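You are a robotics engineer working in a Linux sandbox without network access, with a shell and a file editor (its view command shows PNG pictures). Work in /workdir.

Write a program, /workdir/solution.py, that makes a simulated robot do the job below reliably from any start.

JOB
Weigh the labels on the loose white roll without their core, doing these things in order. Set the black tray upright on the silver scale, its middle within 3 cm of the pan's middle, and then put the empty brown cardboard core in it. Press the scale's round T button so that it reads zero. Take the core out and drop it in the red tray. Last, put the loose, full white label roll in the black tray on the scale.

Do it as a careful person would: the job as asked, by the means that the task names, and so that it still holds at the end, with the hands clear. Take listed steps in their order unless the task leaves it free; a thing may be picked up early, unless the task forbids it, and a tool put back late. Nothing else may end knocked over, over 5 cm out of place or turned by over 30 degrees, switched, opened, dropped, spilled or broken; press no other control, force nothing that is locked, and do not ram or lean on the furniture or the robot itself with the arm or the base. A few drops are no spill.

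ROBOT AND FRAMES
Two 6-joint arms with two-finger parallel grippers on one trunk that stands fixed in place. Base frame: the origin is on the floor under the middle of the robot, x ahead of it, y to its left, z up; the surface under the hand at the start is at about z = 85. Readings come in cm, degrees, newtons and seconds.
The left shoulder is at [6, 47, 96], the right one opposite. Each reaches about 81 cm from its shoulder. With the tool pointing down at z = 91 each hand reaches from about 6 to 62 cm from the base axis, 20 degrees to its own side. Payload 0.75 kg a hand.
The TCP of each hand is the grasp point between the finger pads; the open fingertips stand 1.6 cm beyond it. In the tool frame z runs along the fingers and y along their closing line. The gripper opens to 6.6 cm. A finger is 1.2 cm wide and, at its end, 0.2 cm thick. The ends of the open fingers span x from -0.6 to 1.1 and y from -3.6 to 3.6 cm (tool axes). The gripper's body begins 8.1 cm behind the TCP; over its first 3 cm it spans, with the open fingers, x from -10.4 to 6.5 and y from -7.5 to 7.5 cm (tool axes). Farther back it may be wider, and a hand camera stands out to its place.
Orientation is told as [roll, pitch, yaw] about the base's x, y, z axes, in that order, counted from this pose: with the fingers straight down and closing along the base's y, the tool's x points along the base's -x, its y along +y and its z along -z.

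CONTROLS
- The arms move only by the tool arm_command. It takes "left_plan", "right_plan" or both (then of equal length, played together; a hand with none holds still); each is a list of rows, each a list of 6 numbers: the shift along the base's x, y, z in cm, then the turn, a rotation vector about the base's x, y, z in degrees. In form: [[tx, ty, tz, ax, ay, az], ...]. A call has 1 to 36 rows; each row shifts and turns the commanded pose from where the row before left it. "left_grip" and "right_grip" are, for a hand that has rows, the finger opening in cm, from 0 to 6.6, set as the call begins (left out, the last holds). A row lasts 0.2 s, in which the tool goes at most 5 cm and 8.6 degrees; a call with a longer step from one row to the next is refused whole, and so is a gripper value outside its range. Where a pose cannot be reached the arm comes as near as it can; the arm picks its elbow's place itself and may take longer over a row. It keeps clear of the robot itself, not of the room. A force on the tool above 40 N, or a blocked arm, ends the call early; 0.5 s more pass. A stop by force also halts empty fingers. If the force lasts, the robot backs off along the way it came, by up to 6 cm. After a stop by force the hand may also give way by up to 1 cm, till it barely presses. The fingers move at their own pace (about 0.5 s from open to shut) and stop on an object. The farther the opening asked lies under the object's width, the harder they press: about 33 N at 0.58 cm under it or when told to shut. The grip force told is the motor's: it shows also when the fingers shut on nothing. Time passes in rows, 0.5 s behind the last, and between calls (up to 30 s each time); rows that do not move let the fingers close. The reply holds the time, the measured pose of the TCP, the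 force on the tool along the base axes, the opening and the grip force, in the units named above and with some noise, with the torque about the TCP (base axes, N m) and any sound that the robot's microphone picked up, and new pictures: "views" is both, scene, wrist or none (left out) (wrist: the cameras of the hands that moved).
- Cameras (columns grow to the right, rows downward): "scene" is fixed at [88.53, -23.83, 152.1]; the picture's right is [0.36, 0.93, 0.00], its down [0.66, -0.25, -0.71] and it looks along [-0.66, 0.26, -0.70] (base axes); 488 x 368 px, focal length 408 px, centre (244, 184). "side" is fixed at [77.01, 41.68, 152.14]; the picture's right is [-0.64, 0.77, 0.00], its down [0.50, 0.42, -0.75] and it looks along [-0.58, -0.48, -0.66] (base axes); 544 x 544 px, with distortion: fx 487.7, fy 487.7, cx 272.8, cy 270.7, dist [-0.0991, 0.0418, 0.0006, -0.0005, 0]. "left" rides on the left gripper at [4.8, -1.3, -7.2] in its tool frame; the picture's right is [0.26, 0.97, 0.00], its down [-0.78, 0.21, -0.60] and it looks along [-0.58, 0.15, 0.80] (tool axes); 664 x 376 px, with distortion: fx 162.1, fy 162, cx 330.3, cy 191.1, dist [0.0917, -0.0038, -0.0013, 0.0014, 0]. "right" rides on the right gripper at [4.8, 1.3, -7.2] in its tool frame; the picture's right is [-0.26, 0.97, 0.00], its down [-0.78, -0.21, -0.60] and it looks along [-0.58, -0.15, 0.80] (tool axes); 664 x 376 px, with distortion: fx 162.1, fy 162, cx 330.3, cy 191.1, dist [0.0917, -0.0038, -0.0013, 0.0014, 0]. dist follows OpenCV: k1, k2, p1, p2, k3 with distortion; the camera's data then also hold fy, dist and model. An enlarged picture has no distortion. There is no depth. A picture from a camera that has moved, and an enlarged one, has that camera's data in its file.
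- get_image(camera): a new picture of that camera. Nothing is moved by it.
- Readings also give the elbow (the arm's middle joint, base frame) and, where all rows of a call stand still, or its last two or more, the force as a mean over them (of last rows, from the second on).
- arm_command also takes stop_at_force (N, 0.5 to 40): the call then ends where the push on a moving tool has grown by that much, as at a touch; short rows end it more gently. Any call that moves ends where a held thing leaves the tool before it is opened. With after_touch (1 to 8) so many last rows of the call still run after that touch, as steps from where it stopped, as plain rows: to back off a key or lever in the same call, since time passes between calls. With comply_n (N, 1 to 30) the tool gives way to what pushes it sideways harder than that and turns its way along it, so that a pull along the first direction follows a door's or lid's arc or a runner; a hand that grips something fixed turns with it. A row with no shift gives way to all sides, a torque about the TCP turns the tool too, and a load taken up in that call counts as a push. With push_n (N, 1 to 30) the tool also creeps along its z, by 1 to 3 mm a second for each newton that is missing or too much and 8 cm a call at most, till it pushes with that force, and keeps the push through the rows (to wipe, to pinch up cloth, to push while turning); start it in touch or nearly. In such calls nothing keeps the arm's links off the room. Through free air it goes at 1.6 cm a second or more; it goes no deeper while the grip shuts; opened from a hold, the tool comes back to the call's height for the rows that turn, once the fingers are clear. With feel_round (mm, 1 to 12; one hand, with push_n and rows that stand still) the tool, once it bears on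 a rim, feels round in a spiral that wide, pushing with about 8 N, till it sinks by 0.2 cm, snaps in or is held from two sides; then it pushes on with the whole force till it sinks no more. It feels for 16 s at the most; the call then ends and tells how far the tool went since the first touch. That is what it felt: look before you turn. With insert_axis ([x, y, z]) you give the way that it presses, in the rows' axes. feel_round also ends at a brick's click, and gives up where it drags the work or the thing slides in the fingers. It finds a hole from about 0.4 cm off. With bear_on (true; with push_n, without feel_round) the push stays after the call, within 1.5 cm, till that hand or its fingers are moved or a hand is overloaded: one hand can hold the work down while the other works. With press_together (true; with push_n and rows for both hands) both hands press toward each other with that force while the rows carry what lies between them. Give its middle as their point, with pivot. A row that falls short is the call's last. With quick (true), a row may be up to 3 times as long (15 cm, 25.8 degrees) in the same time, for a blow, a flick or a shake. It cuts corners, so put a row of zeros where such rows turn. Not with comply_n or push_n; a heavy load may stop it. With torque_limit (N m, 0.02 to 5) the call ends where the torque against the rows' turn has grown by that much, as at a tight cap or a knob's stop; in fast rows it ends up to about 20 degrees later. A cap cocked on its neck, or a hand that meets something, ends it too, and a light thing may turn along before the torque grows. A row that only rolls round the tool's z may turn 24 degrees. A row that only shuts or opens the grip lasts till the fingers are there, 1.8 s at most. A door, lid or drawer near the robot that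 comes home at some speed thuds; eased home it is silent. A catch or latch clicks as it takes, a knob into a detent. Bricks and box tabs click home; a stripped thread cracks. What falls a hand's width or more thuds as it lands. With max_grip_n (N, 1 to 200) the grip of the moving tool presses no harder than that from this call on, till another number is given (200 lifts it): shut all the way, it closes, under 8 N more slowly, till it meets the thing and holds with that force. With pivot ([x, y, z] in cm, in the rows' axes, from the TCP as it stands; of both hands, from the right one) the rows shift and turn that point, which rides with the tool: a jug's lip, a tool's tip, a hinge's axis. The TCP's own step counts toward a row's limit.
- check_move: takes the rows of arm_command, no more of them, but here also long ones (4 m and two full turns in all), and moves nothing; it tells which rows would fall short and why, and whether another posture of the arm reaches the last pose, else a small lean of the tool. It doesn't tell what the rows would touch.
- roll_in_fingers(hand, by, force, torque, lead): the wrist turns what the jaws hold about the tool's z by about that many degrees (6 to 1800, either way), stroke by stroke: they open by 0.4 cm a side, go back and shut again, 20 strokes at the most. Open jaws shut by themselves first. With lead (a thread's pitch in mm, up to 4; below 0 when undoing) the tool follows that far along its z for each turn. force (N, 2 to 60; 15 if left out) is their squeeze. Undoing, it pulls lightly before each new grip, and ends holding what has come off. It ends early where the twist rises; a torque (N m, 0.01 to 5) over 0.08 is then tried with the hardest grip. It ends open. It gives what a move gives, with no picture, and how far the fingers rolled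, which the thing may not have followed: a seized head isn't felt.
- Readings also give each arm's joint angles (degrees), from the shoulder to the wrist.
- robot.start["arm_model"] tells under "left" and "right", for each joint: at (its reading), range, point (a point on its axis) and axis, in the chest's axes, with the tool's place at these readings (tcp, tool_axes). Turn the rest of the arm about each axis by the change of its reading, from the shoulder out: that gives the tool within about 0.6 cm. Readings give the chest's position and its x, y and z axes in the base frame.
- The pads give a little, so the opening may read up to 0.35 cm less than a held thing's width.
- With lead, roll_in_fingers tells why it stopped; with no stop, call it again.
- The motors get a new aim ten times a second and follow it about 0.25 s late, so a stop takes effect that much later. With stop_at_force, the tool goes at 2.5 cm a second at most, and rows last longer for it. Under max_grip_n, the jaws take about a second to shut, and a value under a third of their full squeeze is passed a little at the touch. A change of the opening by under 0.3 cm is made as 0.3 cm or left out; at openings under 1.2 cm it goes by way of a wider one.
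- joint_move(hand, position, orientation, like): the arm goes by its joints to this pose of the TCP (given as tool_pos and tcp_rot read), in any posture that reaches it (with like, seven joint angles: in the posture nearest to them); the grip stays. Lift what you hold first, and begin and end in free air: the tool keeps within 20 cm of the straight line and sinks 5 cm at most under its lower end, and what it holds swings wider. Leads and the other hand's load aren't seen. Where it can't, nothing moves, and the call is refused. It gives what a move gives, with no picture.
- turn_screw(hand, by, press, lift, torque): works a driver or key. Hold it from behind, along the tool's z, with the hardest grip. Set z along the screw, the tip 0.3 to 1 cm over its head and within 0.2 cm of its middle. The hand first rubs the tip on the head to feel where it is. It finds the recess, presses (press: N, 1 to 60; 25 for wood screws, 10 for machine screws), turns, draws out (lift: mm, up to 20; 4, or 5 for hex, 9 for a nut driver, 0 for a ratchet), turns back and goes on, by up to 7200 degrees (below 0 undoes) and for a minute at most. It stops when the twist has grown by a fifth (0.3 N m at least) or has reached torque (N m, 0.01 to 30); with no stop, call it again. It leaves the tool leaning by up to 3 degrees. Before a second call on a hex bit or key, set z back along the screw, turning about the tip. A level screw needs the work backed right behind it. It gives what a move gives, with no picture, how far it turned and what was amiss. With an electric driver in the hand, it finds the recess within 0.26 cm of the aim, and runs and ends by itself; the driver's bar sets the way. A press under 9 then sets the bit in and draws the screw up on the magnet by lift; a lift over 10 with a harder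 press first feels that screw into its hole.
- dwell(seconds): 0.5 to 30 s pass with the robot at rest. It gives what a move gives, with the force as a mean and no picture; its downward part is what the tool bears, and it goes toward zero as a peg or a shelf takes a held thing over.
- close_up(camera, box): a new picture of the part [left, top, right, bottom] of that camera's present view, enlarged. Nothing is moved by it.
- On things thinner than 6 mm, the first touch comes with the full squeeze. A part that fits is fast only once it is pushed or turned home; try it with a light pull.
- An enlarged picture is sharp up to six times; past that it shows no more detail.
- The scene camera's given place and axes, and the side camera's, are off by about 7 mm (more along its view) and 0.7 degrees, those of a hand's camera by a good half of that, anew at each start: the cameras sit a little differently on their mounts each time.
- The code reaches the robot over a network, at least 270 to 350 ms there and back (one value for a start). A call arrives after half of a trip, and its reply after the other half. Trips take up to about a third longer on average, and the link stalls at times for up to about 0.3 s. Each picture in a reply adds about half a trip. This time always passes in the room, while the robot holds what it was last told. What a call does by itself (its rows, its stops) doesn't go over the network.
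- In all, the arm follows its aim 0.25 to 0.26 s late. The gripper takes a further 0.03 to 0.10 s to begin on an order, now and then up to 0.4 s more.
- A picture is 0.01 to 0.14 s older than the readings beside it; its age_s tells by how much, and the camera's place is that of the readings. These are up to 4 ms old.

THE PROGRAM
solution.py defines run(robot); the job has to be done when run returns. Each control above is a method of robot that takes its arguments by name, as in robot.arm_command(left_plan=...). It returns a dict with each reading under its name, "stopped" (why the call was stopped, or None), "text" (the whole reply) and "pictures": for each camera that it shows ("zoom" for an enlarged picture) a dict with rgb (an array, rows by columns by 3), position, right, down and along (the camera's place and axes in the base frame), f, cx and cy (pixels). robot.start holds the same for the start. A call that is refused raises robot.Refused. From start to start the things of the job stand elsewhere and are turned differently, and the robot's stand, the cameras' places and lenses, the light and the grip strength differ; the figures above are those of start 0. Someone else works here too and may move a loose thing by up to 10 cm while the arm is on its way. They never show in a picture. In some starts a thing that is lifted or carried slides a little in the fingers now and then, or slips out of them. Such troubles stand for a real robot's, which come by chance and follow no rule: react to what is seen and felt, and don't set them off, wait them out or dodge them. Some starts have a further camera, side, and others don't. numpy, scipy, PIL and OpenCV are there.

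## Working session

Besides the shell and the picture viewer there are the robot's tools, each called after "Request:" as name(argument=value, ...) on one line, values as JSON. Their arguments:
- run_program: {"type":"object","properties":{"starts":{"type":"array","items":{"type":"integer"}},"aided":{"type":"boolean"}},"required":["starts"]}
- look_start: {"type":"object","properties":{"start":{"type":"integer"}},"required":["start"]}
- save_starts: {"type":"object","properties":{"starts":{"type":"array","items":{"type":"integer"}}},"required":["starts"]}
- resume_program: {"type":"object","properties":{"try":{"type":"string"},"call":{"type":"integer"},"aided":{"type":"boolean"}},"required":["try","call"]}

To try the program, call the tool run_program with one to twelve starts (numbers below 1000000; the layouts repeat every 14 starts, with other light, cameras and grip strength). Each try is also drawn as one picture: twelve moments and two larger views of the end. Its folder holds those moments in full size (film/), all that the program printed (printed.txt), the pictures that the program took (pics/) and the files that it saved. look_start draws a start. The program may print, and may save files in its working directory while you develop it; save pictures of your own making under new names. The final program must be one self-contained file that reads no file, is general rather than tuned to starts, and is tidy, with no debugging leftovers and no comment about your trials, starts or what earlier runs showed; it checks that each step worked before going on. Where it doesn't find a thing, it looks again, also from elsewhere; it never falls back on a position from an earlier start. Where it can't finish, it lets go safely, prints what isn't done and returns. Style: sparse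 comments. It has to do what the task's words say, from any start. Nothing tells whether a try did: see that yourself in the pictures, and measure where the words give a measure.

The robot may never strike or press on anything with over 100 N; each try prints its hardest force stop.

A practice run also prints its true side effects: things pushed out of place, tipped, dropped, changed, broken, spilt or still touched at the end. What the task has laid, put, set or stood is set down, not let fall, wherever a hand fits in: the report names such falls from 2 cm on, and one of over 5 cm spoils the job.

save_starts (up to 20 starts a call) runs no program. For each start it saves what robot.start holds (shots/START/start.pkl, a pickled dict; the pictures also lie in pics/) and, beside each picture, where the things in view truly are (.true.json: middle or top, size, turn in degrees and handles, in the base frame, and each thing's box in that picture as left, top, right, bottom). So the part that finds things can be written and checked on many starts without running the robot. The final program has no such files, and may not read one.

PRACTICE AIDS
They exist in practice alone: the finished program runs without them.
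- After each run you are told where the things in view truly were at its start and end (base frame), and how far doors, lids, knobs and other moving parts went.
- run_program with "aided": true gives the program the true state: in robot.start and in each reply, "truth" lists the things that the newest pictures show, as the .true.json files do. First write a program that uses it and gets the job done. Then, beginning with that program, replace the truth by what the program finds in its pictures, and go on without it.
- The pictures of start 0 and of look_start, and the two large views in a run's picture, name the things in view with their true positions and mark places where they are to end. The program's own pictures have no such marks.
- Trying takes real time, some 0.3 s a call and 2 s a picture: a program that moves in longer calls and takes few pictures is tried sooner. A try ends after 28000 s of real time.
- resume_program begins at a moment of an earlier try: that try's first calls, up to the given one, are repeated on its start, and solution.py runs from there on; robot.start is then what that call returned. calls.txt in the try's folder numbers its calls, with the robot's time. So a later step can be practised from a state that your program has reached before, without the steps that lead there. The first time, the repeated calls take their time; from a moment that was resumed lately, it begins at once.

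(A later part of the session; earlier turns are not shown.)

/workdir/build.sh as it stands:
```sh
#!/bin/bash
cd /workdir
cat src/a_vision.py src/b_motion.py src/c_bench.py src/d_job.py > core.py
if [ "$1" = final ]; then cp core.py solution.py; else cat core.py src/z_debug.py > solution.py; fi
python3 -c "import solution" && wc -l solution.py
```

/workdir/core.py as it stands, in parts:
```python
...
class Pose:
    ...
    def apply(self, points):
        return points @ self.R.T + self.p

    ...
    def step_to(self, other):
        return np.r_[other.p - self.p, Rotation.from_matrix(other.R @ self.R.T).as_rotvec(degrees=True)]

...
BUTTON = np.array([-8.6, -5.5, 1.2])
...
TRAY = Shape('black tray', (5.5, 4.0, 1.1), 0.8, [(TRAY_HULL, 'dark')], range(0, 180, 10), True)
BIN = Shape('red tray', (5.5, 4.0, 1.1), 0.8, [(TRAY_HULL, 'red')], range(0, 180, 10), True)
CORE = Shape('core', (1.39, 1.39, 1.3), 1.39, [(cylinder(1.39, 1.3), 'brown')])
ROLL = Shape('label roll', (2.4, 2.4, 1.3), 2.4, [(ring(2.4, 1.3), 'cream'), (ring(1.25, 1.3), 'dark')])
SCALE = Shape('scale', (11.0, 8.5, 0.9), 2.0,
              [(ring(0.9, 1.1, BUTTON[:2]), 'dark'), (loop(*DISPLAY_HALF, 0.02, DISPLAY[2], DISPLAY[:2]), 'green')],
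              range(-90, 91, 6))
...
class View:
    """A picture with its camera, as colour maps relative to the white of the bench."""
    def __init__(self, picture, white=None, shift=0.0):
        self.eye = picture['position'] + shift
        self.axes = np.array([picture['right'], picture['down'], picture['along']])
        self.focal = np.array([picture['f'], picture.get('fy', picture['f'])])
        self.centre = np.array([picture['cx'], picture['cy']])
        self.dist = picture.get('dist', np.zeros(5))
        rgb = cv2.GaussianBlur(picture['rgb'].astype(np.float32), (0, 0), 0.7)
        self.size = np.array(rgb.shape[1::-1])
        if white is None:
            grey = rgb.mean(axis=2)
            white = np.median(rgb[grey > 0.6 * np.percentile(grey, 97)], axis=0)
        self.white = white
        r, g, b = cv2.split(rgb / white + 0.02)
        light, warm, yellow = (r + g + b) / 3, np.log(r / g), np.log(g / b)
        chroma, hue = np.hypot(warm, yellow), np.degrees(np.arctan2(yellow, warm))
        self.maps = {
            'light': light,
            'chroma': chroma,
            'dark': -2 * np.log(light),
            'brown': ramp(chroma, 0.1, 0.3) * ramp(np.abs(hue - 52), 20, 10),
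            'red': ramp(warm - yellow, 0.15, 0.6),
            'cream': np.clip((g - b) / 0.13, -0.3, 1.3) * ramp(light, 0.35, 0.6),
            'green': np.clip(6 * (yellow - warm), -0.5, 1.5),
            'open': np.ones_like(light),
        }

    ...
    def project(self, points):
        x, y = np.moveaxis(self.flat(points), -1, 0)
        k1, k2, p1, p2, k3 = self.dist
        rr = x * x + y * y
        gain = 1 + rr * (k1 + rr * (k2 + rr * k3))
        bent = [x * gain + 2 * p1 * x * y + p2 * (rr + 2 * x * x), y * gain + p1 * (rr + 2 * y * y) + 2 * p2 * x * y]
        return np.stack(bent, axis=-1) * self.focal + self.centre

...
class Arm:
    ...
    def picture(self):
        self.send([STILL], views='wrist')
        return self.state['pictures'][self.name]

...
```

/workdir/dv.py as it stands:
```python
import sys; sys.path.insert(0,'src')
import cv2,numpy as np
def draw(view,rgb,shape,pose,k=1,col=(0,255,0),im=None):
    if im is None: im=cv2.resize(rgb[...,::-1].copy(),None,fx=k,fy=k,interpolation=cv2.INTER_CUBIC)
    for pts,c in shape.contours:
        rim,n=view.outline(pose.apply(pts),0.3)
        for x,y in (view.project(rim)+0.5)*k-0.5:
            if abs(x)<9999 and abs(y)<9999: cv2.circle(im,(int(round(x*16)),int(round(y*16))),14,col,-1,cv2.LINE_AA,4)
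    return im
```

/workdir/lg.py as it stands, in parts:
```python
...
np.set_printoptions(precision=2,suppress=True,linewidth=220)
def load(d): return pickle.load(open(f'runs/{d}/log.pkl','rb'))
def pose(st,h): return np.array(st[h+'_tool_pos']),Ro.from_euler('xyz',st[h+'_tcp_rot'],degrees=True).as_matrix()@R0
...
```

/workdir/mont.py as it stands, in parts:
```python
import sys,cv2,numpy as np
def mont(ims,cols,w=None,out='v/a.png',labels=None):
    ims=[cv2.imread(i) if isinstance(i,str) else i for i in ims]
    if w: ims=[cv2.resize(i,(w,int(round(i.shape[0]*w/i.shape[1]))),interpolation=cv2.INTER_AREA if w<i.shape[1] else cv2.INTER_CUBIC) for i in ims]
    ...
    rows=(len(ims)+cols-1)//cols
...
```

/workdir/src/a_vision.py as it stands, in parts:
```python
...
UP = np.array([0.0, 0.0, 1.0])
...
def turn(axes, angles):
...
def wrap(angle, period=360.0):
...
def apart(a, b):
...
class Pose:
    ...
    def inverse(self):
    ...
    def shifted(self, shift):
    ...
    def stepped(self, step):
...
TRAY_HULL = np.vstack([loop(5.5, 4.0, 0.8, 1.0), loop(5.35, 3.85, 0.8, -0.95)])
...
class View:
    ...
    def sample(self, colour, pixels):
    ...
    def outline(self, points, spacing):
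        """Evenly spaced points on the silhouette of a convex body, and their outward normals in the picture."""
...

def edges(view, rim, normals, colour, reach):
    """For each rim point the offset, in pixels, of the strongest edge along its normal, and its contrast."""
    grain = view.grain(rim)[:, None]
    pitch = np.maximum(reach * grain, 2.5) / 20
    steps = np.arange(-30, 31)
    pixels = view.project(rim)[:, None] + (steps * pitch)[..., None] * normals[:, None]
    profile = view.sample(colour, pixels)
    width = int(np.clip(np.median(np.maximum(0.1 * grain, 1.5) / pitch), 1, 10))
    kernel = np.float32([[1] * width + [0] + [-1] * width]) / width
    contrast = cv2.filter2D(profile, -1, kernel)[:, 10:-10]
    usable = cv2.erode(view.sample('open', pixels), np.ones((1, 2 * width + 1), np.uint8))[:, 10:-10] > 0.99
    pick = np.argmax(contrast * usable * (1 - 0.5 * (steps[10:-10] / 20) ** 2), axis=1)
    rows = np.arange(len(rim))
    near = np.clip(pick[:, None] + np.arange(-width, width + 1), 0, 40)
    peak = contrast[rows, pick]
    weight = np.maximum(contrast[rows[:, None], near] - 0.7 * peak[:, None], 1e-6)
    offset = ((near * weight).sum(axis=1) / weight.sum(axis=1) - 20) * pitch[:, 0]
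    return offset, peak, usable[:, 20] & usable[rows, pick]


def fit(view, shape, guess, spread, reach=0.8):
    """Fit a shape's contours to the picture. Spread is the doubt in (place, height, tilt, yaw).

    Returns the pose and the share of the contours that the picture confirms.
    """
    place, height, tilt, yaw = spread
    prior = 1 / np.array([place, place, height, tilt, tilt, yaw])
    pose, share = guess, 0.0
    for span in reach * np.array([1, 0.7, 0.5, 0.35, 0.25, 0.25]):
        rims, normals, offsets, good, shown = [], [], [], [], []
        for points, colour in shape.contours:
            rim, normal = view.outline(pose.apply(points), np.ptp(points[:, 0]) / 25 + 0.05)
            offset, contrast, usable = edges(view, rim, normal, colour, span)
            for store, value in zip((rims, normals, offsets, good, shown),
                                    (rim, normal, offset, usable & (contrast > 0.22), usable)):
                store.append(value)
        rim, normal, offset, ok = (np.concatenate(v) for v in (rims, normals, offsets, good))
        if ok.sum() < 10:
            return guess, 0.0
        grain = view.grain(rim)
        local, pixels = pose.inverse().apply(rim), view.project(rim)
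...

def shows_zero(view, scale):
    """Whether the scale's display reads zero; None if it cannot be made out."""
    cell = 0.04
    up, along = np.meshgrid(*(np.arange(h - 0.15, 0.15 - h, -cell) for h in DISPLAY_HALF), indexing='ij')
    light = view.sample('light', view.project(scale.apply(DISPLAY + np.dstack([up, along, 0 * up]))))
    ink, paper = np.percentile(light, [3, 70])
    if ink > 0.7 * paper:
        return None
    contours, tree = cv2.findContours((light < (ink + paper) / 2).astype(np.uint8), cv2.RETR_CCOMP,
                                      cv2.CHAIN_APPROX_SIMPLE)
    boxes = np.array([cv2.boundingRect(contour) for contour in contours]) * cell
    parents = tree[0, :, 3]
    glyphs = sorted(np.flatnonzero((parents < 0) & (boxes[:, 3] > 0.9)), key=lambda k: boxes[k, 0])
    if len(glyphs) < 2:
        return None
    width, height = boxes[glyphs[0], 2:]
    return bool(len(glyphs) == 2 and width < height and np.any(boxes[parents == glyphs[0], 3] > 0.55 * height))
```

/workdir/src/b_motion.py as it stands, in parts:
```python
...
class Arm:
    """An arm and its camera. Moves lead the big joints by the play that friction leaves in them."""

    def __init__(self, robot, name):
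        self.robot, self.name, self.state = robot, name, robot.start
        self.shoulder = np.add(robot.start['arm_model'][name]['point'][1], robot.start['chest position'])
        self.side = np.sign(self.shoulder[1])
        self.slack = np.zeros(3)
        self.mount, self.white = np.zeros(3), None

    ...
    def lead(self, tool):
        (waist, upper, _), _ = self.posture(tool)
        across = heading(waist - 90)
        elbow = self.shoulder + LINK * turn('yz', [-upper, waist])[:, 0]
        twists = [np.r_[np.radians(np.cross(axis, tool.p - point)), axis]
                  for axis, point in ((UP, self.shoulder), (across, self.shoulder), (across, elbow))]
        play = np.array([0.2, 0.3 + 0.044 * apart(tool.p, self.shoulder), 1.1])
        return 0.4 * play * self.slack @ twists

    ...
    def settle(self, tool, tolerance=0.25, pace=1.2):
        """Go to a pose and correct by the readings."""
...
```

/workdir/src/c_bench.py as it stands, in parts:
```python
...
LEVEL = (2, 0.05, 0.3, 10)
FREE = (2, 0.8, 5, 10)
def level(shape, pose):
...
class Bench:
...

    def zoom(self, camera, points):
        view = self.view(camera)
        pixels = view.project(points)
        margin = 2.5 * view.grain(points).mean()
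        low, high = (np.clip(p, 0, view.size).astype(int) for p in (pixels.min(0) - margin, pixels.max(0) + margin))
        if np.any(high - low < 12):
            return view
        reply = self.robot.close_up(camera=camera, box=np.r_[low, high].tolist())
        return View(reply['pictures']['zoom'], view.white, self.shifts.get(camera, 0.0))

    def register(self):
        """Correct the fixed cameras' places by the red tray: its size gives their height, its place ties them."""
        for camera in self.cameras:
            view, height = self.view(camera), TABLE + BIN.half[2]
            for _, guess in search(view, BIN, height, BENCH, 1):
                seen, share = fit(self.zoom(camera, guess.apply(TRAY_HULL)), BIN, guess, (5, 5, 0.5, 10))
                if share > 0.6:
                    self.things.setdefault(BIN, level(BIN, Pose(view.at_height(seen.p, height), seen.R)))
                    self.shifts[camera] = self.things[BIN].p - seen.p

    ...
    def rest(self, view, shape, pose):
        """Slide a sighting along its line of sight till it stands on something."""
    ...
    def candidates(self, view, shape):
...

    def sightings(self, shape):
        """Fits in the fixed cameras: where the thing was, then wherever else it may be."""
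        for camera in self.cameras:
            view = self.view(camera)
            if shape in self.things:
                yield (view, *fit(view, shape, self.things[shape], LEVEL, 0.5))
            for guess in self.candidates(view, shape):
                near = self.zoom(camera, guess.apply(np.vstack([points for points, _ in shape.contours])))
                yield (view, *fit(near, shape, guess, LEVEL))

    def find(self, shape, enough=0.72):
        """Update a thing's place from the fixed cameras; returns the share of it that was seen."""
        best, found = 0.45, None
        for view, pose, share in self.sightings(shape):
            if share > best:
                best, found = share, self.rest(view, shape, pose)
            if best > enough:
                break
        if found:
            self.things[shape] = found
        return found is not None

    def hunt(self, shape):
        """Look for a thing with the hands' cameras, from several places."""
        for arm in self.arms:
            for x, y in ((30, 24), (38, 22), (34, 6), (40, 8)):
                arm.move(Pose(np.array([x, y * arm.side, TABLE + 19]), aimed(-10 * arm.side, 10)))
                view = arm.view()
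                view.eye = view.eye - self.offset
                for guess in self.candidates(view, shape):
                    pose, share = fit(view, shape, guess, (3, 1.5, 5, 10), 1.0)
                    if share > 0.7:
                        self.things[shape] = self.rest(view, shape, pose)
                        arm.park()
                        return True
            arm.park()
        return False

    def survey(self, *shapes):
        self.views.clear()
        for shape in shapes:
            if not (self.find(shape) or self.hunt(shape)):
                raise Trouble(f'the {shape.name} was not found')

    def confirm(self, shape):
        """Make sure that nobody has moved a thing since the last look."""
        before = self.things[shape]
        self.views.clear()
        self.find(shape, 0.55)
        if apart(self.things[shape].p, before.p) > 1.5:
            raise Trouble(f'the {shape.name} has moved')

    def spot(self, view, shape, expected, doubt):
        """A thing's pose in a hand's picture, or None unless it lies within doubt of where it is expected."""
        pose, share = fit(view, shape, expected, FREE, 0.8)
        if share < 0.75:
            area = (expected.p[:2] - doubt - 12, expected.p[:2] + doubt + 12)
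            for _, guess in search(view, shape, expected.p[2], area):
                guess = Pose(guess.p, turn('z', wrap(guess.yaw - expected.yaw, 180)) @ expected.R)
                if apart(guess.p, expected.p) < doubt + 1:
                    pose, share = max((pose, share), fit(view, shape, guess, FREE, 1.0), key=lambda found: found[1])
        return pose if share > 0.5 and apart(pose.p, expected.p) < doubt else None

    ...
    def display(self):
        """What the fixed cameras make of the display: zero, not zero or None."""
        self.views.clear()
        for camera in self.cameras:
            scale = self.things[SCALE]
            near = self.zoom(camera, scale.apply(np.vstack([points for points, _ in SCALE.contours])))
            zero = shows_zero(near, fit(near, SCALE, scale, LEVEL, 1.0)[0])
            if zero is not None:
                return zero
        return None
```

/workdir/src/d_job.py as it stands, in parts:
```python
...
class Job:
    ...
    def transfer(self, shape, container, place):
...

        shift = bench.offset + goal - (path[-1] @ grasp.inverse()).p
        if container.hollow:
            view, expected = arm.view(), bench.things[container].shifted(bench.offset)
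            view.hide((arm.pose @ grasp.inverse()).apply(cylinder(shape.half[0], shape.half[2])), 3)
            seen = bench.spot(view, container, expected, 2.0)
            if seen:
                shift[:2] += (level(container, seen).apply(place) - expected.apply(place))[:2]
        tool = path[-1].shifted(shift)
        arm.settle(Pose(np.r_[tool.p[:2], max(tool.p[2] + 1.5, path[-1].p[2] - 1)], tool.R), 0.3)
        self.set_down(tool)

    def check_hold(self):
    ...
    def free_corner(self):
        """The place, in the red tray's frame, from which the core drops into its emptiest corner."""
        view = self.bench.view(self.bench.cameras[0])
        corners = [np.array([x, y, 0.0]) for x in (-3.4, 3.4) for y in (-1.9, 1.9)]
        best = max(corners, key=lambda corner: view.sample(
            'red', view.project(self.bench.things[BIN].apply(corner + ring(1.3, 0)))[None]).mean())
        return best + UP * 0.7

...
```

View /workdir/runs/008_start1/film.png

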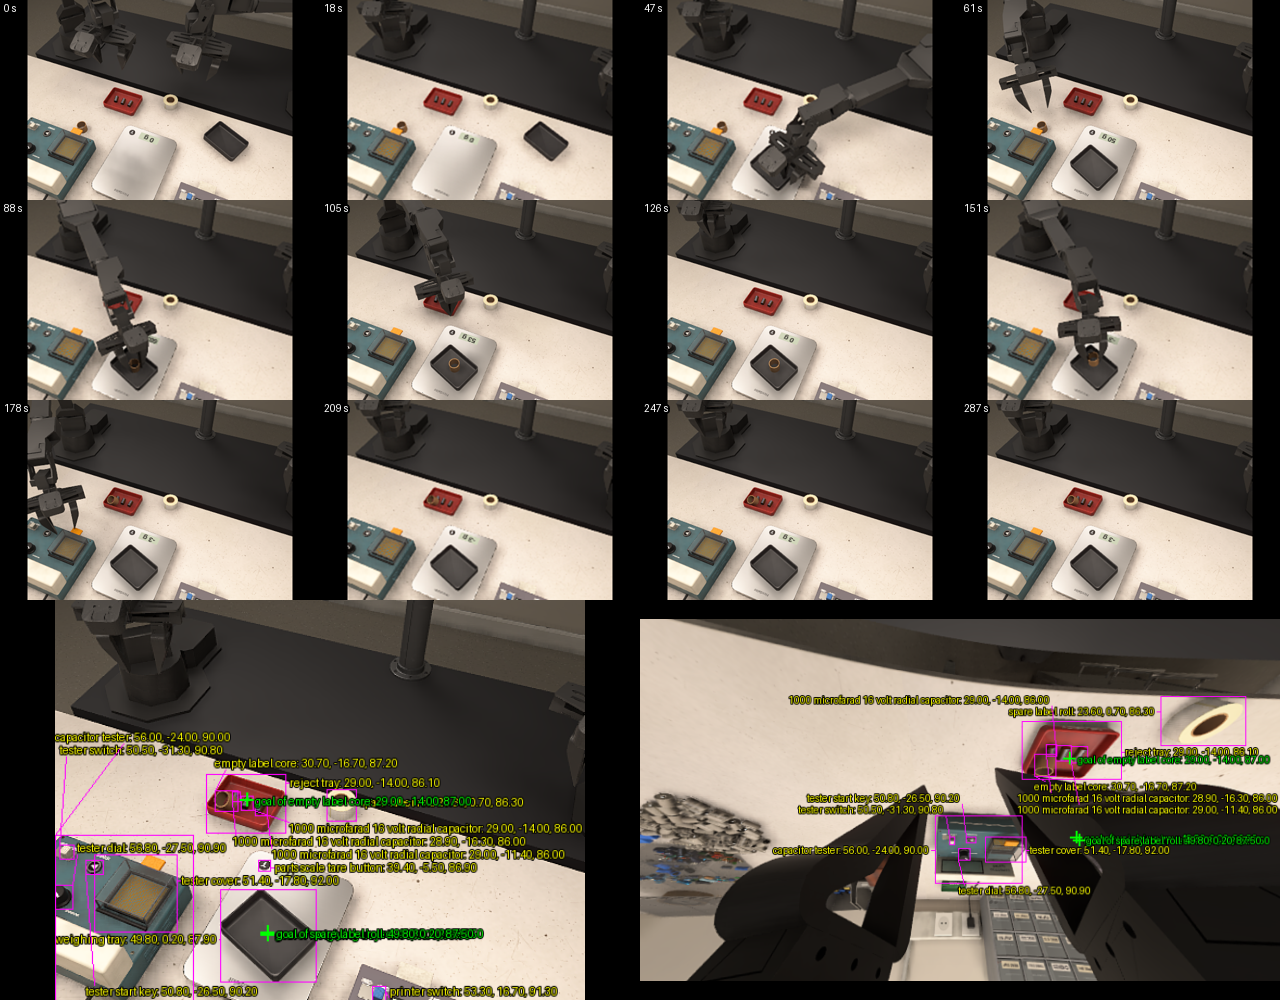

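```bash
cd /workdir && cat > an.py <<'E'
import sys,pickle,glob
from core import *
from dv import draw
from mont import mont
np.set_printoptions(precision=2,suppress=True,linewidth=200)
SH={s.name:s for s in (TRAY,BIN,CORE,ROLL,SCALE)}
def load(d): return pickle.load(open(glob.glob(f'runs/{d}*/log.pkl' if '_' not in d else f'runs/{d}/log.pkl')[0],'rb'))
def picture(L,pid):
    p=dict(L[pid[0]]['pictures'][pid[1]]); p['rgb']=cv2.imdecode(p['rgb'],1); return p
def view(L,f):
    p=picture(L,f['pic']); v=View(p,f['white'],f['eye']-p['position'])
    v.maps['open']=np.unpackbits(f['open'])[:v.size.prod()].reshape(v.size[::-1]).astype(np.float32); return v,p
def short(t): return t.replace('transfer/','').replace('next_step/survey/','S/').replace('/find/sightings','').replace('home_in','H')
def fits(L,sel=lambda i,f:True,show=True,pr=True,cols=6,w=330,out='v/a.png'):
    ims=[];lab=[]
    for i,f in enumerate(L):
        if f['kind']!='fit' or f['shape'] not in SH or not sel(i,f): continue
        p=Pose(*f['pose']); e=p.p-np.array(f['T']['centre']) if f['T'] else p.p
        if pr: print(i,f"t{f['clock']:.0f}",short(f['tag']),f['pic'][1],f['shape'],f"{f['share']:.2f}",e,f'tilt {p.tilt:.0f}')
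        if show:
            v,pic=view(L,f); k=3 if f['pic'][1] in('scene','side') else 1
            im=draw(v,pic['rgb'],SH[f['shape']],p,k)
            if k==3:
                c=np.clip((v.project(p.apply(BUTTON) if f['shape']=='scale' else p.p)*3).astype(int),[220,160],v.size*3-[220,160]); im=im[c[1]-160:c[1]+160,c[0]-220:c[0]+220]
            elif f['pic'][1]!='zoom': im=im[0:320,110:550]
            else: im=cv2.resize(im,None,fx=320/max(im.shape[0],im.shape[1]*320/440),fy=320/max(im.shape[0],im.shape[1]*320/440)); im=cv2.copyMakeBorder(im,0,320-im.shape[0],0,max(0,440-im.shape[1]),0)
            ims.append(im); lab.append(f"{i} {f['share']:.2f}")
    if ims: mont(ims,cols,w,out=out,labels=lab)
def moves(L,a=0,b=1e9):
    for i,f in enumerate(L):
        if f['kind']=='moved' and a<=f['clock']<=b:
            g=Pose(*f['goal']); e=g.step_to(Pose(*f['b']))
            print(i,f"t{f['clock']:.0f}",f['arm'][0],short(f['tag']),'d',(g.p-f['a'][0]).round(1),'err',e[:3],f'{np.linalg.norm(e[3:]):.1f}',f['slack'][0].round(1)[1:],f['slack'][1].round(1)[1:])
E
python3 -c "
from an import *
L=load('008'); moves(L,9,150)"
```

```text
12 t9 l prepare/park d [ 0.1 -0.2 -0.3] err [-0.12  0.03  0.09] 0.4 [ 1. -1.] [-0.5 -1. ]
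31 t20 l H d [ 8.1 -6.7 -8.4] err [0.01 0.1  0.08] 0.3 [-0.5 -1. ] [-1. -1.]
37 t24 l H/settle d [ 1.4  0.1 -5.6] err [-0.02 -0.    0.22] 0.0 [-1. -1.] [-1. -1.]
43 t26 l H/settle d [0.3 0.  0. ] err [ 0.04 -0.07 -0.  ] 0.6 [-1. -1.] [-1.  1.]
47 t29 l H/settle d [ 0.2 -0.1 -3.1] err [-0.14  0.1   0.05] 0.5 [-1.  1.] [-1. -1.]
53 t32 l H/settle d [ 0.  -0.   0.2] err [ 0.05  0.03 -0.19] 0.4 [-1. -1.] [ 1. -1.]
56 t36 l settle d [0. 0. 3.] err [ 0.16 -0.11 -0.08] 0.6 [ 1. -1.] [1. 1.]
58 t40 l transfer d [ 18.1 -20.6   0.9] err [-0.17  0.02 -1.12] 0.6 [1. 1.] [-1.  1.]
60 t41 l settle d [ 0.2 -0.   1.1] err [ 0.18 -0.27  0.29] 0.3 [-1.  1.] [1. 1.]
62 t42 l settle d [-0.2  0.3 -0.8] err [-0.22  0.18 -0.89] 0.8 [1. 1.] [ 1. -1.]
64 t43 l settle d [ 0.2 -0.2  0.9] err [ 0.1  -0.12  0.07] 0.4 [ 1. -1.] [1. 1.]
66 t45 l set_down d [-0.1  0.1 -1.8] err [-0.07  0.21  0.28] 0.1 [1. 1.] [-1. -1.]
69 t49 l withdraw/settle d [0. 0. 3.] err [ 0.1  -0.09 -0.16] 0.4 [-1. -1.] [1. 1.]
71 t50 l withdraw d [-0.9  0.4  5.2] err [ 0.21 -0.17  0.04] 0.4 [1. 1.] [1. 1.]
73 t54 l withdraw/park d [-27.5  26.8   7. ] err [ 0.12 -0.06  1.44] 1.4 [1. 1.] [ 1. -1.]
88 t61 r H d [18.2 11.7 -8.5] err [-0.22  0.08 -0.27] 0.9 [-1. -1.] [-1.  1.]
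94 t65 r H/settle d [ 0.9 -0.2 -5. ] err [-0.03 -0.03 -0.03] 0.3 [-1.  1.] [-1. -1.]
101 t69 r H/settle d [ 0.5  0.4 -2.6] err [-0.08 -0.1  -0.02] 0.4 [-1. -1.] [-1. -1.]
105 t71 r H/settle d [0.3 0.1 0. ] err [0.15 0.07 0.17] 0.6 [-1. -1.] [-1.  1.]
108 t76 r settle d [-0.2 -0.1  3. ] err [ 0.14  0.01 -0.19] 0.4 [-1.  1.] [1. 1.]
110 t81 r transfer d [ 6.4 21.1  3.2] err [ 0.08 -0.11 -0.98] 0.8 [1. 1.] [-1.  1.]
112 t82 r settle d [-0.1  0.1  1. ] err [ 0.14  0.06 -0.03] 0.4 [-1.  1.] [1. 1.]
116 t85 r settle d [ 0.   0.1 -1.2] err [-0.36 -0.09 -0.38] 0.4 [1. 1.] [-1. -1.]
118 t86 r settle d [0.4 0.1 0.4] err [0.06 0.19 0.15] 0.2 [-1. -1.] [-1.  1.]
120 t88 r set_down d [-0.1 -0.2 -3.2] err [-0.1  -0.05  0.  ] 0.5 [-1.  1.] [-1. -1.]
123 t92 r withdraw/settle d [0. 0. 3.] err [ 0.35  0.14 -0.2 ] 0.1 [-1. -1.] [1. 1.]
125 t93 r withdraw d [-1.1 -1.1  5.2] err [-0.05  0.04 -0.13] 0.2 [1. 1.] [1.  0.6]
127 t96 r withdraw/park d [-25.5 -32.4   6.9] err [0.4  0.08 1.83] 1.8 [1.  0.6] [ 1. -1.]
140 t104 r tare/H d [14.7 26.7 -9.4] err [-0.19 -0.3  -0.8 ] 1.0 [ 1. -1.] [-1.  1.]
146 t108 r tare/H/settle d [ 0.6  0.4 -4.6] err [-0.21  0.02  0.12] 0.1 [-1.  1.] [-1. -1.]
150 t110 r tare/H/settle d [ 0.4  0.1 -0.9] err [-0.13 -0.03 -0.11] 0.4 [-1. -1.] [-1.  -0.6]
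154 t113 r tare/H/settle d [ 0.3  0.2 -1.1] err [-0.05  0.03  0.2 ] 0.4 [-1.  -0.6] [-1. -1.]
157 t117 r tare/settle d [-0.3 -0.4  2.6] err [ 0.34  0.25 -0.93] 0.0 [-1. -1.] [1. 1.]
159 t118 r tare/settle d [-0.3 -0.3  0.9] err [ 0.05 -0.04  0.07] 0.4 [1. 1.] [ 1. -1.]
161 t119 r tare/withdraw/settle d [0. 0. 3.] err [ 0.    0.19 -0.02] 0.1 [ 1. -1.] [1. 1.]
163 t120 r tare/withdraw d [-0.4 -0.7  5. ] err [0.06 0.1  0.12] 0.2 [1. 1.] [1. 1.]
165 t123 r tare/withdraw/park d [-15.3 -26.4   4.6] err [ 0.15 -0.18  1.39] 1.3 [1. 1.] [ 1. -1.]
170 t126 r withdraw/park d [-0.1  0.2 -1.4] err [-0.39 -0.31  0.01] 0.3 [ 1. -1.] [-1. -1.]
183 t134 r H d [24.6 32.5 -6.8] err [ 0.1   0.22 -1.6 ] 0.9 [-1. -1.] [-1.  1.]
191 t138 r H/settle d [ 1.2 -0.1 -3. ] err [-0.2  -0.19 -0.16] 0.2 [-1.  1.] [-1. -1.]
195 t140 r H/settle d [-0.1 -0.   0.6] err [ 0.09  0.07 -0.32] 0.1 [-1. -1.] [1.  0.3]
200 t143 r H/settle d [ 0.5  0.3 -2.8] err [-0.12 -0.12  0.31] 0.1 [1.  0.3] [-1.  -0.9]
202 t144 r H/settle d [ 0.1  0.1 -0.3] err [ 0.14  0.09 -0.  ] 0.1 [-1.  -0.9] [-1.  1.]
206 t146 r H/settle d [ 0.2  0.1 -0.3] err [-0.1   0.02 -0.03] 0.3 [-1.  1.] [-1.  1.]
```

```bash
cd /workdir && python3 -c "
from an import *
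L=load('008'); fits(L,lambda i,f:f['clock']<172 and (f['pic'][1]!='scene' or f['shape']=='core' or 'confirm' in f['tag']),cols=7,w=280)"
```

```text
15 t9 prepare/register zoom red tray 0.98 [1.02 0.64 1.7 ] tilt 0
18 t9 prepare/register zoom red tray 1.00 [-0.33 -0.55  0.93] tilt 0
22 t9 S zoom scale 1.00 [-0.19 -0.14 -0.  ] tilt 0
24 t9 S zoom black tray 0.96 [-0.2  -0.14  0.01] tilt 0
26 t9 S zoom label roll 0.95 [-0.16 -0.15  0.  ] tilt 0
28 t9 S zoom core 0.80 [-0.18 -0.2   0.  ] tilt 0
33 t20 H/confirm scene black tray 0.98 [-0.15 -0.23 -0.  ] tilt 0
35 t22 H/spot left black tray 0.92 [ 0.25  0.47 -1.04] tilt 4
39 t25 H/spot left black tray 0.71 [ 0.49  0.6  -0.52] tilt 4
40 t25 H/spot left black tray 0.40 [ 2.55  1.42 -1.18] tilt 6
41 t25 H/spot left black tray 0.76 [ 0.42  0.59 -0.39] tilt 6
45 t27 H/spot left black tray 0.79 [ 0.31  0.61 -0.4 ] tilt 4
49 t30 H/spot left black tray 0.70 [ 0.29  0.69 -0.28] tilt 2
50 t30 H/spot left black tray 0.66 [ 0.88  0.54 -0.5 ] tilt 4
51 t30 H/spot left black tray 0.53 [ 2.86  1.51 -1.38] tilt 5
79 t54 S zoom black tray 0.98 [-0.11 -0.11  0.01] tilt 0
82 t54 S zoom label roll 0.95 [-0.16 -0.15  0.  ] tilt 0
83 t54 S scene core 0.60 [-0.07 -0.25 -0.  ] tilt 0
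85 t54 S zoom core 0.80 [-0.18 -0.2   0.  ] tilt 0
90 t61 H/confirm scene core 0.59 [-0.08 -0.27 -0.  ] tilt 0
92 t63 H/spot right core 0.90 [ 0.29 -0.09 -1.03] tilt 2
96 t66 H/spot right core 0.77 [ 0.45 -0.06 -0.77] tilt 2
98 t67 H/spot right core 0.75 [ 0.17 -0.37 -0.25] tilt 3
99 t67 H/spot right core 0.79 [ 0.19 -0.34 -0.29] tilt 4
103 t70 H/spot right core 0.87 [ 0.38 -0.31 -0.35] tilt 2
114 t83 spot right black tray 0.80 [ 0.54  0.06 -0.73] tilt 1
134 t96 S zoom label roll 0.95 [-0.16 -0.15  0.  ] tilt 0
135 t96 S scene core 0.05 [ -6.49 -21.45  -2.2 ] tilt 0
137 t96 S zoom core 1.00 [-0.18 -0.23 -0.04] tilt 0
142 t104 tare/H/confirm scene scale 0.93 [-0.22 -0.21 -0.  ] tilt 0
144 t106 tare/H/spot right scale 0.84 [ 0.21 -0.36 -0.69] tilt 4
148 t109 tare/H/spot right scale 0.88 [ 0.29 -0.3  -0.61] tilt 2
152 t111 tare/H/spot right scale 0.84 [ 0.31 -0.21 -0.59] tilt 3
168 t123 tare/display zoom scale 1.00 [-0.19 -0.13 -0.  ] tilt 0
177 t126 S zoom label roll 0.95 [-0.16 -0.15  0.  ] tilt 0
178 t126 S scene core 0.52 [-0.28 -0.33 -0.05] tilt 0
180 t126 S zoom core 1.00 [-0.18 -0.23 -0.04] tilt 0
185 t134 H/confirm scene core 0.51 [-0.28 -0.34 -0.05] tilt 0
187 t134 H/confirm zoom core 1.00 [-0.19 -0.24 -0.04] tilt 0
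189 t136 H/spot right core 0.87 [ 0.71 -0.58 -0.79] tilt 2
193 t138 H/spot right core 0.77 [ 0.32 -0.88 -0.01] tilt 2
197 t141 H/spot right core 0.75 [ 0.3  -0.87  0.03] tilt 2
198 t141 H/spot right core 0.75 [ 0.3  -0.86  0.02] tilt 2
204 t145 H/spot right core 0.77 [ 0.64 -0.7  -0.24] tilt 3
215 t158 spot right red tray 0.96 [ 0.57 -0.61 -0.56] tilt 3
233 t168 S zoom label roll 0.95 [-0.16 -0.15  0.  ] tilt 0
234 t168 S scene core 0.00 [18.71 16.86  1.25] tilt 0
236 t168 S zoom core 0.26 [-1.16 -0.47 -0.55] tilt 0
238 t168 S zoom core 0.23 [19.22 -2.26 -0.9 ] tilt 0
240 t168 S side core 0.00 [18.71 16.86  1.25] tilt 0
242 t168 S zoom core 0.55 [18.91 -2.21 -0.9 ] tilt 0
244 t168 S zoom core 0.38 [19.43  1.24 -0.9 ] tilt 0
```

View /workdir/v/a.png

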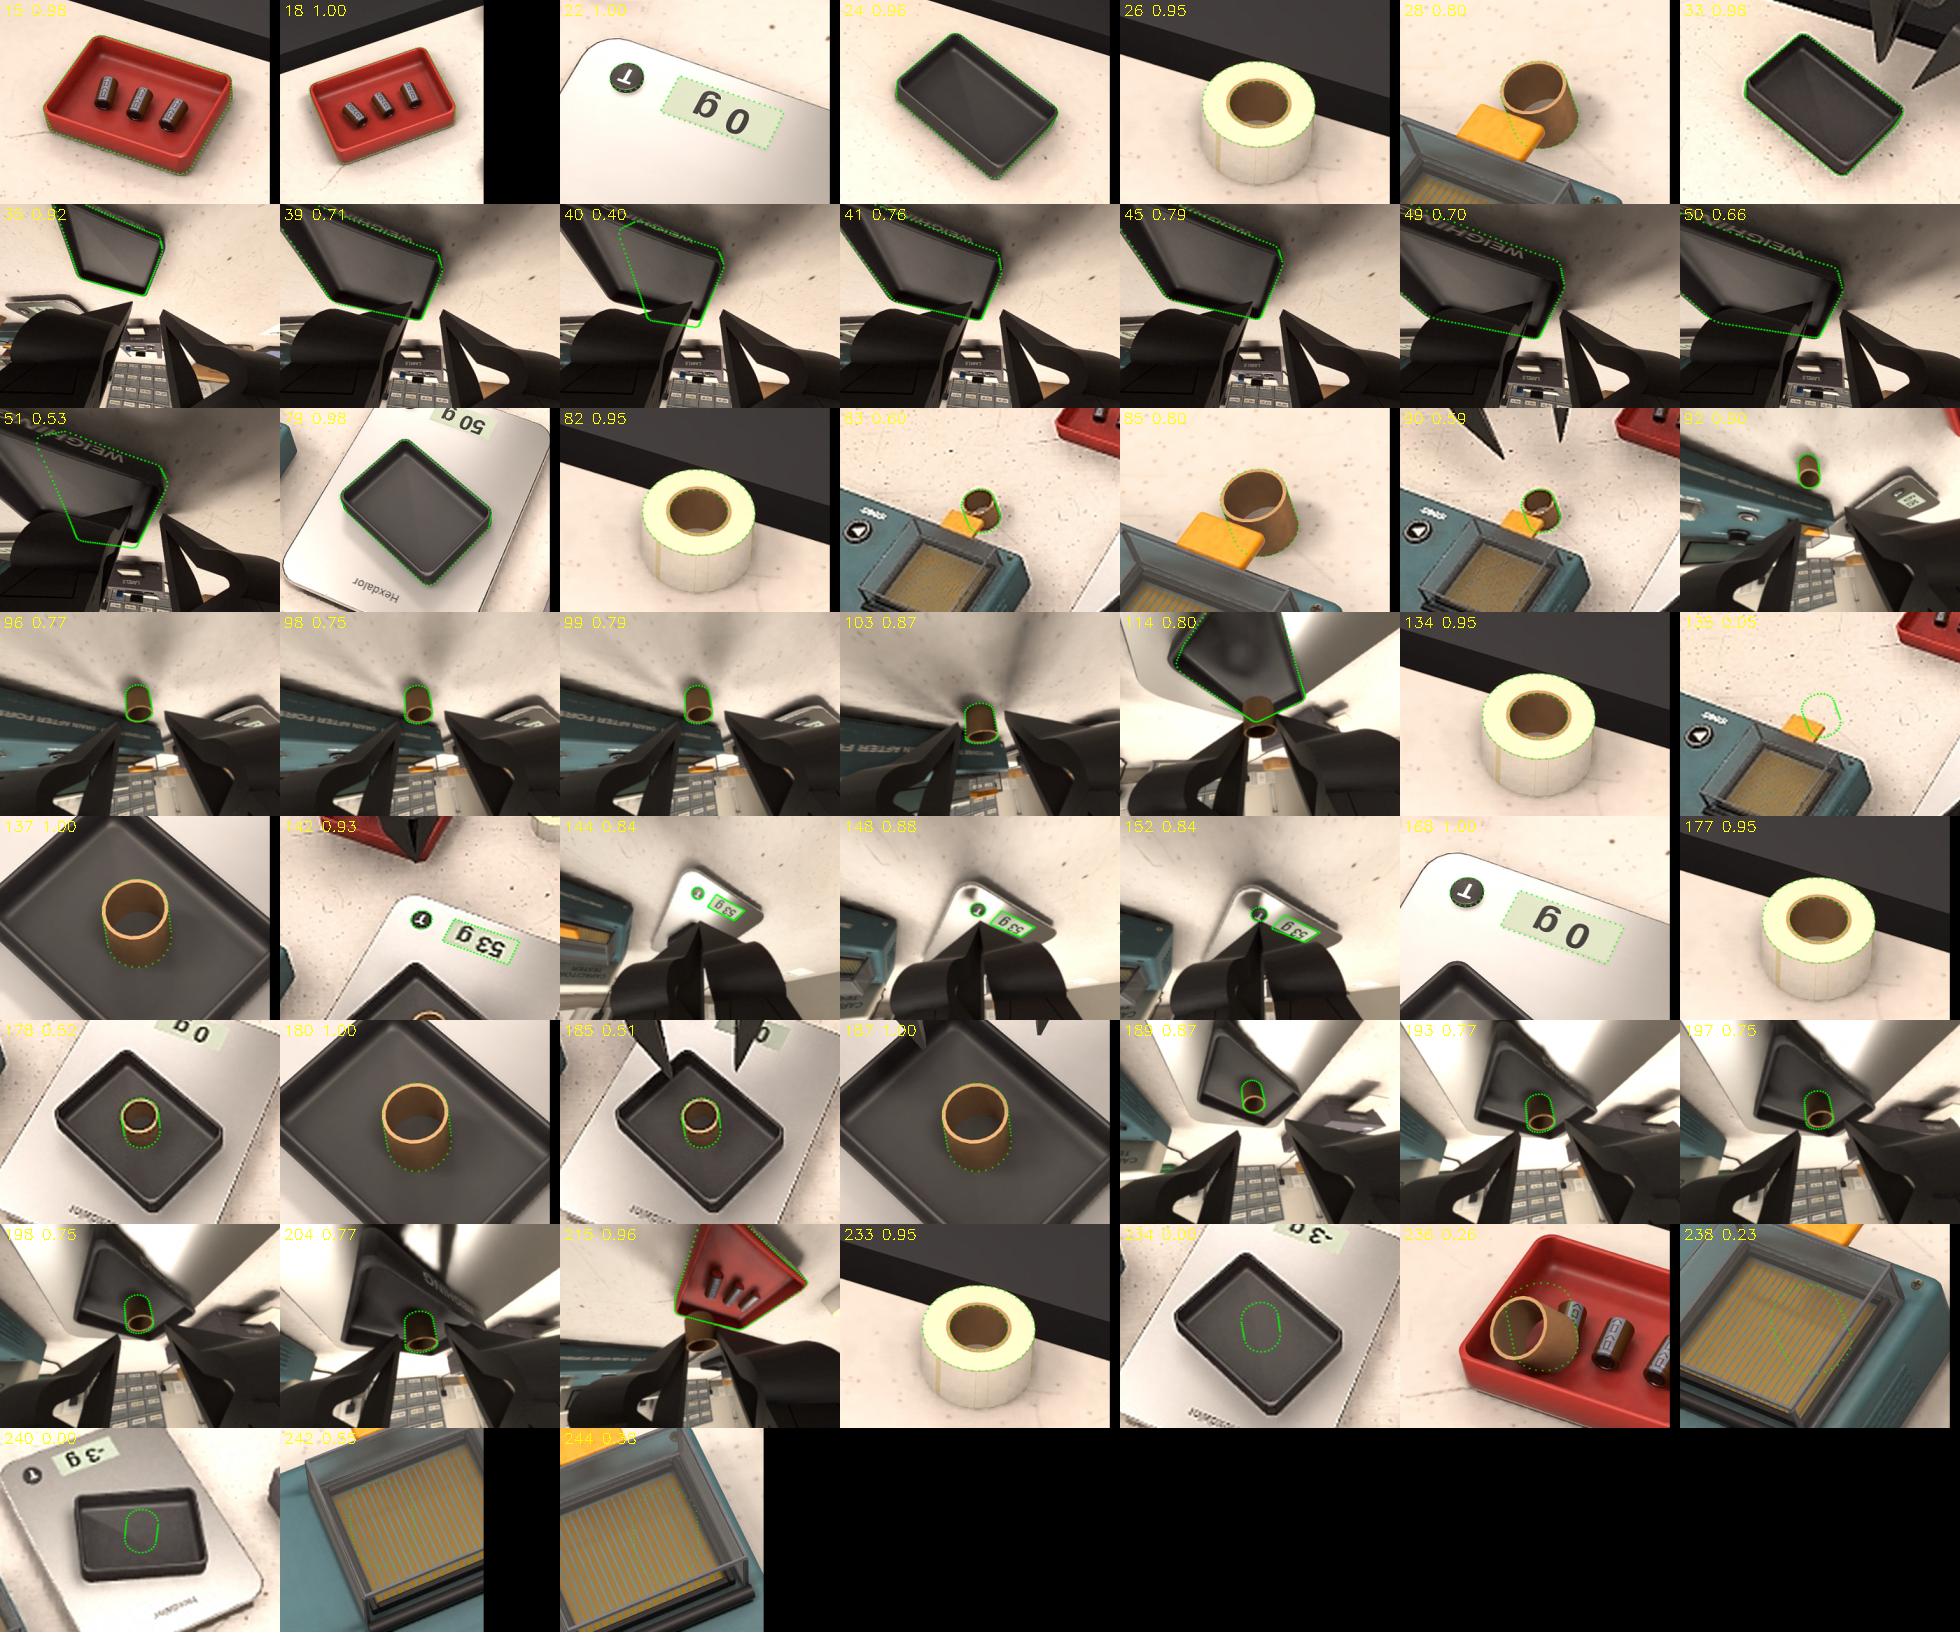

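```bash
cd /workdir && cat > ed.py <<'E'
def sub(f,*pairs):
    s=open('/workdir/src/'+f).read()
    for a,b in zip(pairs[::2],pairs[1::2]):
        assert s.count(a)==1,(s.count(a),a)
        s=s.replace(a,b)
    open('/workdir/src/'+f,'w').write(s)
def between(f,a,b,new):
    s=open('/workdir/src/'+f).read(); i=s.index(a); j=s.index(b,i) if b else len(s)
    open('/workdir/src/'+f,'w').write(s[:i]+new+s[j:])
E
python3 - <<'E'
from ed import *
between('a_vision.py','def edges','def shows_zero','''def edges(view, rim, normals, colour, reach):
    """Per rim point: the pixel offset of the strongest edge along its normal, whether that edge is clear,
    whether the colour also differs on a wider scale, and whether the point is in sight."""
    grain = view.grain(rim)[:, None]
    pitch = np.maximum(reach * grain, 2.5) / 20
    steps = np.arange(-30, 31)
    pixels = view.project(rim)[:, None] + (steps * pitch)[..., None] * normals[:, None]
    profile = view.sample(colour, pixels)
    width = int(np.clip(np.median(np.maximum(0.1 * grain, 1.5) / pitch), 1, 10))
    kernel = np.float32([[1] * width + [0] + [-1] * width]) / width
    contrast = cv2.filter2D(profile, -1, kernel)[:, 10:-10]
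    usable = cv2.erode(view.sample('open', pixels), np.ones((1, 2 * width + 1), np.uint8))[:, 10:-10] > 0.99
    pick = np.argmax(contrast * usable * (1 - 0.5 * (steps[10:-10] / 20) ** 2), axis=1)
    rows = np.arange(len(rim))
    near = np.clip(pick[:, None] + np.arange(-width, width + 1), 0, 40)
    peak = contrast[rows, pick]
    weight = np.maximum(contrast[rows[:, None], near] - 0.7 * peak[:, None], 1e-6)
    offset = ((near * weight).sum(axis=1) / weight.sum(axis=1) - 20) * pitch[:, 0]
    shown = usable[:, 20] & usable[rows, pick]
    return offset, shown & (peak > 0.22), profile @ -np.sign(steps) / 30 > 0.2, shown


def fit(view, shape, guess, spread, reach=0.8):
    """Fit a shape's contours to the picture. Spread is the doubt in (place, height, tilt, yaw).

    Returns the pose and the share of the contours that the picture confirms.
    """
    place, height, tilt, yaw = spread
    prior = 1 / np.array([place, place, height, tilt, tilt, yaw]) ** 2
    pose = guess
    for span in reach * np.array([1, 0.7, 0.5, 0.35, 0.25, 0.25]):
        parts = []
        for points, colour in shape.contours:
            rim, normals = view.outline(pose.apply(points), np.ptp(points[:, 0]) / 25 + 0.05)
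            parts.append((rim, normals, *edges(view, rim, normals, colour, span), np.full(len(rim), len(parts))))
        rim, normals, offset, clear, solid, shown, contour = map(np.concatenate, zip(*parts))
        if clear.sum() < 10:
            return guess, 0.0
        grain = view.grain(rim)
        local, pixels = pose.inverse().apply(rim), view.project(rim)
        jacobian = np.stack([((view.project(pose.stepped(0.01 * axis).apply(local)) - pixels) * normals).sum(axis=1)
                             for axis in np.eye(6)], axis=1) / 0.01 / grain[:, None]
        miss, step = offset / grain, np.zeros(6)
        for _ in range(5):
            weight = clear / (1 + ((miss - jacobian @ step) / (0.25 * span)) ** 2) ** 2 * 8 / len(rim) / 0.025 ** 2
            step = np.linalg.solve(jacobian.T @ (weight[:, None] * jacobian) + np.diag(prior),
                                   jacobian.T @ (weight * miss) - prior * guess.step_to(pose))
        pose = pose.stepped(step)
    agrees = clear & solid & (np.abs(miss - jacobian @ step) < np.maximum(0.1, 0.8 / grain))
    counted = np.maximum(np.bincount(contour, shown), 0.7 * np.bincount(contour))
    return pose, float(np.mean(np.bincount(contour, agrees) / counted))


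def best_of(fits):
    return max(fits, key=lambda found: found[1])


def match(view, shape, guess, spread, reach=0.8):
    """Like fit, but the core may also lean or lie on its side."""
    fits = [fit(view, shape, guess, spread, reach)]
    if shape is CORE and fits[0][1] < 0.6:
        fits += [fit(view, shape, Pose(guess.p, turn('yz', [tilt, yaw])), (*spread[:2], 25, 25), reach)
                 for tilt, circle in ((40, 360), (90, 180)) for yaw in range(0, circle, 45)]
    return best_of(fits)


''')
sub('b_motion.py','''        play = np.array([0.2, 0.3 + 0.044 * apart(tool.p, self.shoulder), 1.1])
        return 0.4 * play * self.slack @ twists''','''        reach = apart(tool.p, self.shoulder)
        play, sag = np.array([0.2, 0.3 + 0.044 * reach, 1.1]), np.array([0, 0.022 * reach, 0])
        return (0.4 * play * self.slack + sag) @ twists''',
'by the play that friction leaves in them','by their sag and by the play that friction leaves in them')
between('c_bench.py','    def sightings','    def hunt','''    def sightings(self, shape):
        for camera in self.cameras:
            view = self.view(camera)
            for guess in self.candidates(view, shape):
                pose, share = match(self.zoom(camera, shape, guess), shape, guess, LEVEL)
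                yield self.rest(view, shape, pose), share

    def unmoved(self, shape):
        known = self.things.get(shape)
        for camera in self.cameras if known else ():
            pose, share = fit(self.view(camera), shape, known, LEVEL, 0.5)
            if share > 0.5 and apart(pose.p, known.p) < 0.4 and abs(wrap(level(shape, pose).yaw - known.yaw)) < 4:
                return True
        return False

    def find(self, shape):
        """Bring a thing's place up to date by the fixed cameras; False if they do not show it."""
        if self.unmoved(shape):
            return True
        found, best = None, 0.42
        for pose, share in self.sightings(shape):
            found, best = best_of([(found, best), (pose, share)])
            if best > 0.7:
                break
        if found:
            self.things[shape] = found
        return found is not None

''')
between('c_bench.py','    def zoom','        margin =','''    def zoom(self, camera, shape, pose):
        view, points = self.view(camera), pose.apply(np.vstack([points for points, _ in shape.contours]))
        pixels = view.project(points)
''')
sub('c_bench.py','self.zoom(camera, guess.apply(TRAY_HULL))','self.zoom(camera, BIN, guess)',
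'self.zoom(camera, scale.apply(np.vstack([points for points, _ in SCALE.contours])))','self.zoom(camera, SCALE, scale)',
'self.find(shape, 0.55)','self.find(shape)',
'pose, share = fit(view, shape, guess, (3, 1.5, 5, 10), 1.0)','pose, share = match(view, shape, guess, (3, 1.5, 5, 10), 1.0)',
'pose, share = fit(view, shape, expected, FREE, 0.8)\n        if share < 0.75','pose, share = match(view, shape, expected, FREE)\n        if share < 0.65',
'max((pose, share), fit(view, shape, guess, FREE, 1.0), key=lambda found: found[1])','best_of([(pose, share), match(view, shape, guess, FREE, 1.0)])')
sub('d_job.py','''        tool = path[-1].shifted(shift)
        arm.settle(Pose(np.r_[tool.p[:2], max(tool.p[2] + 1.5, path[-1].p[2] - 1)], tool.R), 0.3)
''','''        tool = path[-1].shifted(shift)
        inward = 0.25 * (bench.things[container].p - goal) * [1, 1, 0]
        arm.settle(tool.shifted(inward + UP * (1.3 if container is BIN else 2.6)), 0.3)
''',"for x in (-3.4, 3.4) for y in (-1.9, 1.9)","for x in (-3.75, 3.75) for y in (-2.25, 2.25)","return best + UP * 0.7","return best + UP * 0.65")
E
./build.sh; python3 -c "
from an import *
L=load('008')
for i,f in enumerate(L):
    if f['kind']=='fit' and f['shape'] in SH and f['clock']<172:
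        v,_=view(L,f); p,s=match(v,SH[f['shape']],Pose(*f['guess']),f['spread'],f['reach'])
        if abs(s-f['share'])>.06: print(i,f['shape'],f['pic'][1],round(f['share'],2),round(s,2),round(p.tilt))
"
```

```text
920 solution.py
51 black tray left 0.53 0.47 5
83 core scene 0.6 0.74 63
90 core scene 0.59 0.76 63
135 core scene 0.05 0.17 37
178 core scene 0.52 0.82 9
185 core scene 0.51 0.82 9
236 core zoom 0.26 0.79 34
238 core zoom 0.23 0.15 45
242 core zoom 0.55 0.33 43
244 core zoom 0.38 0.31 79
```

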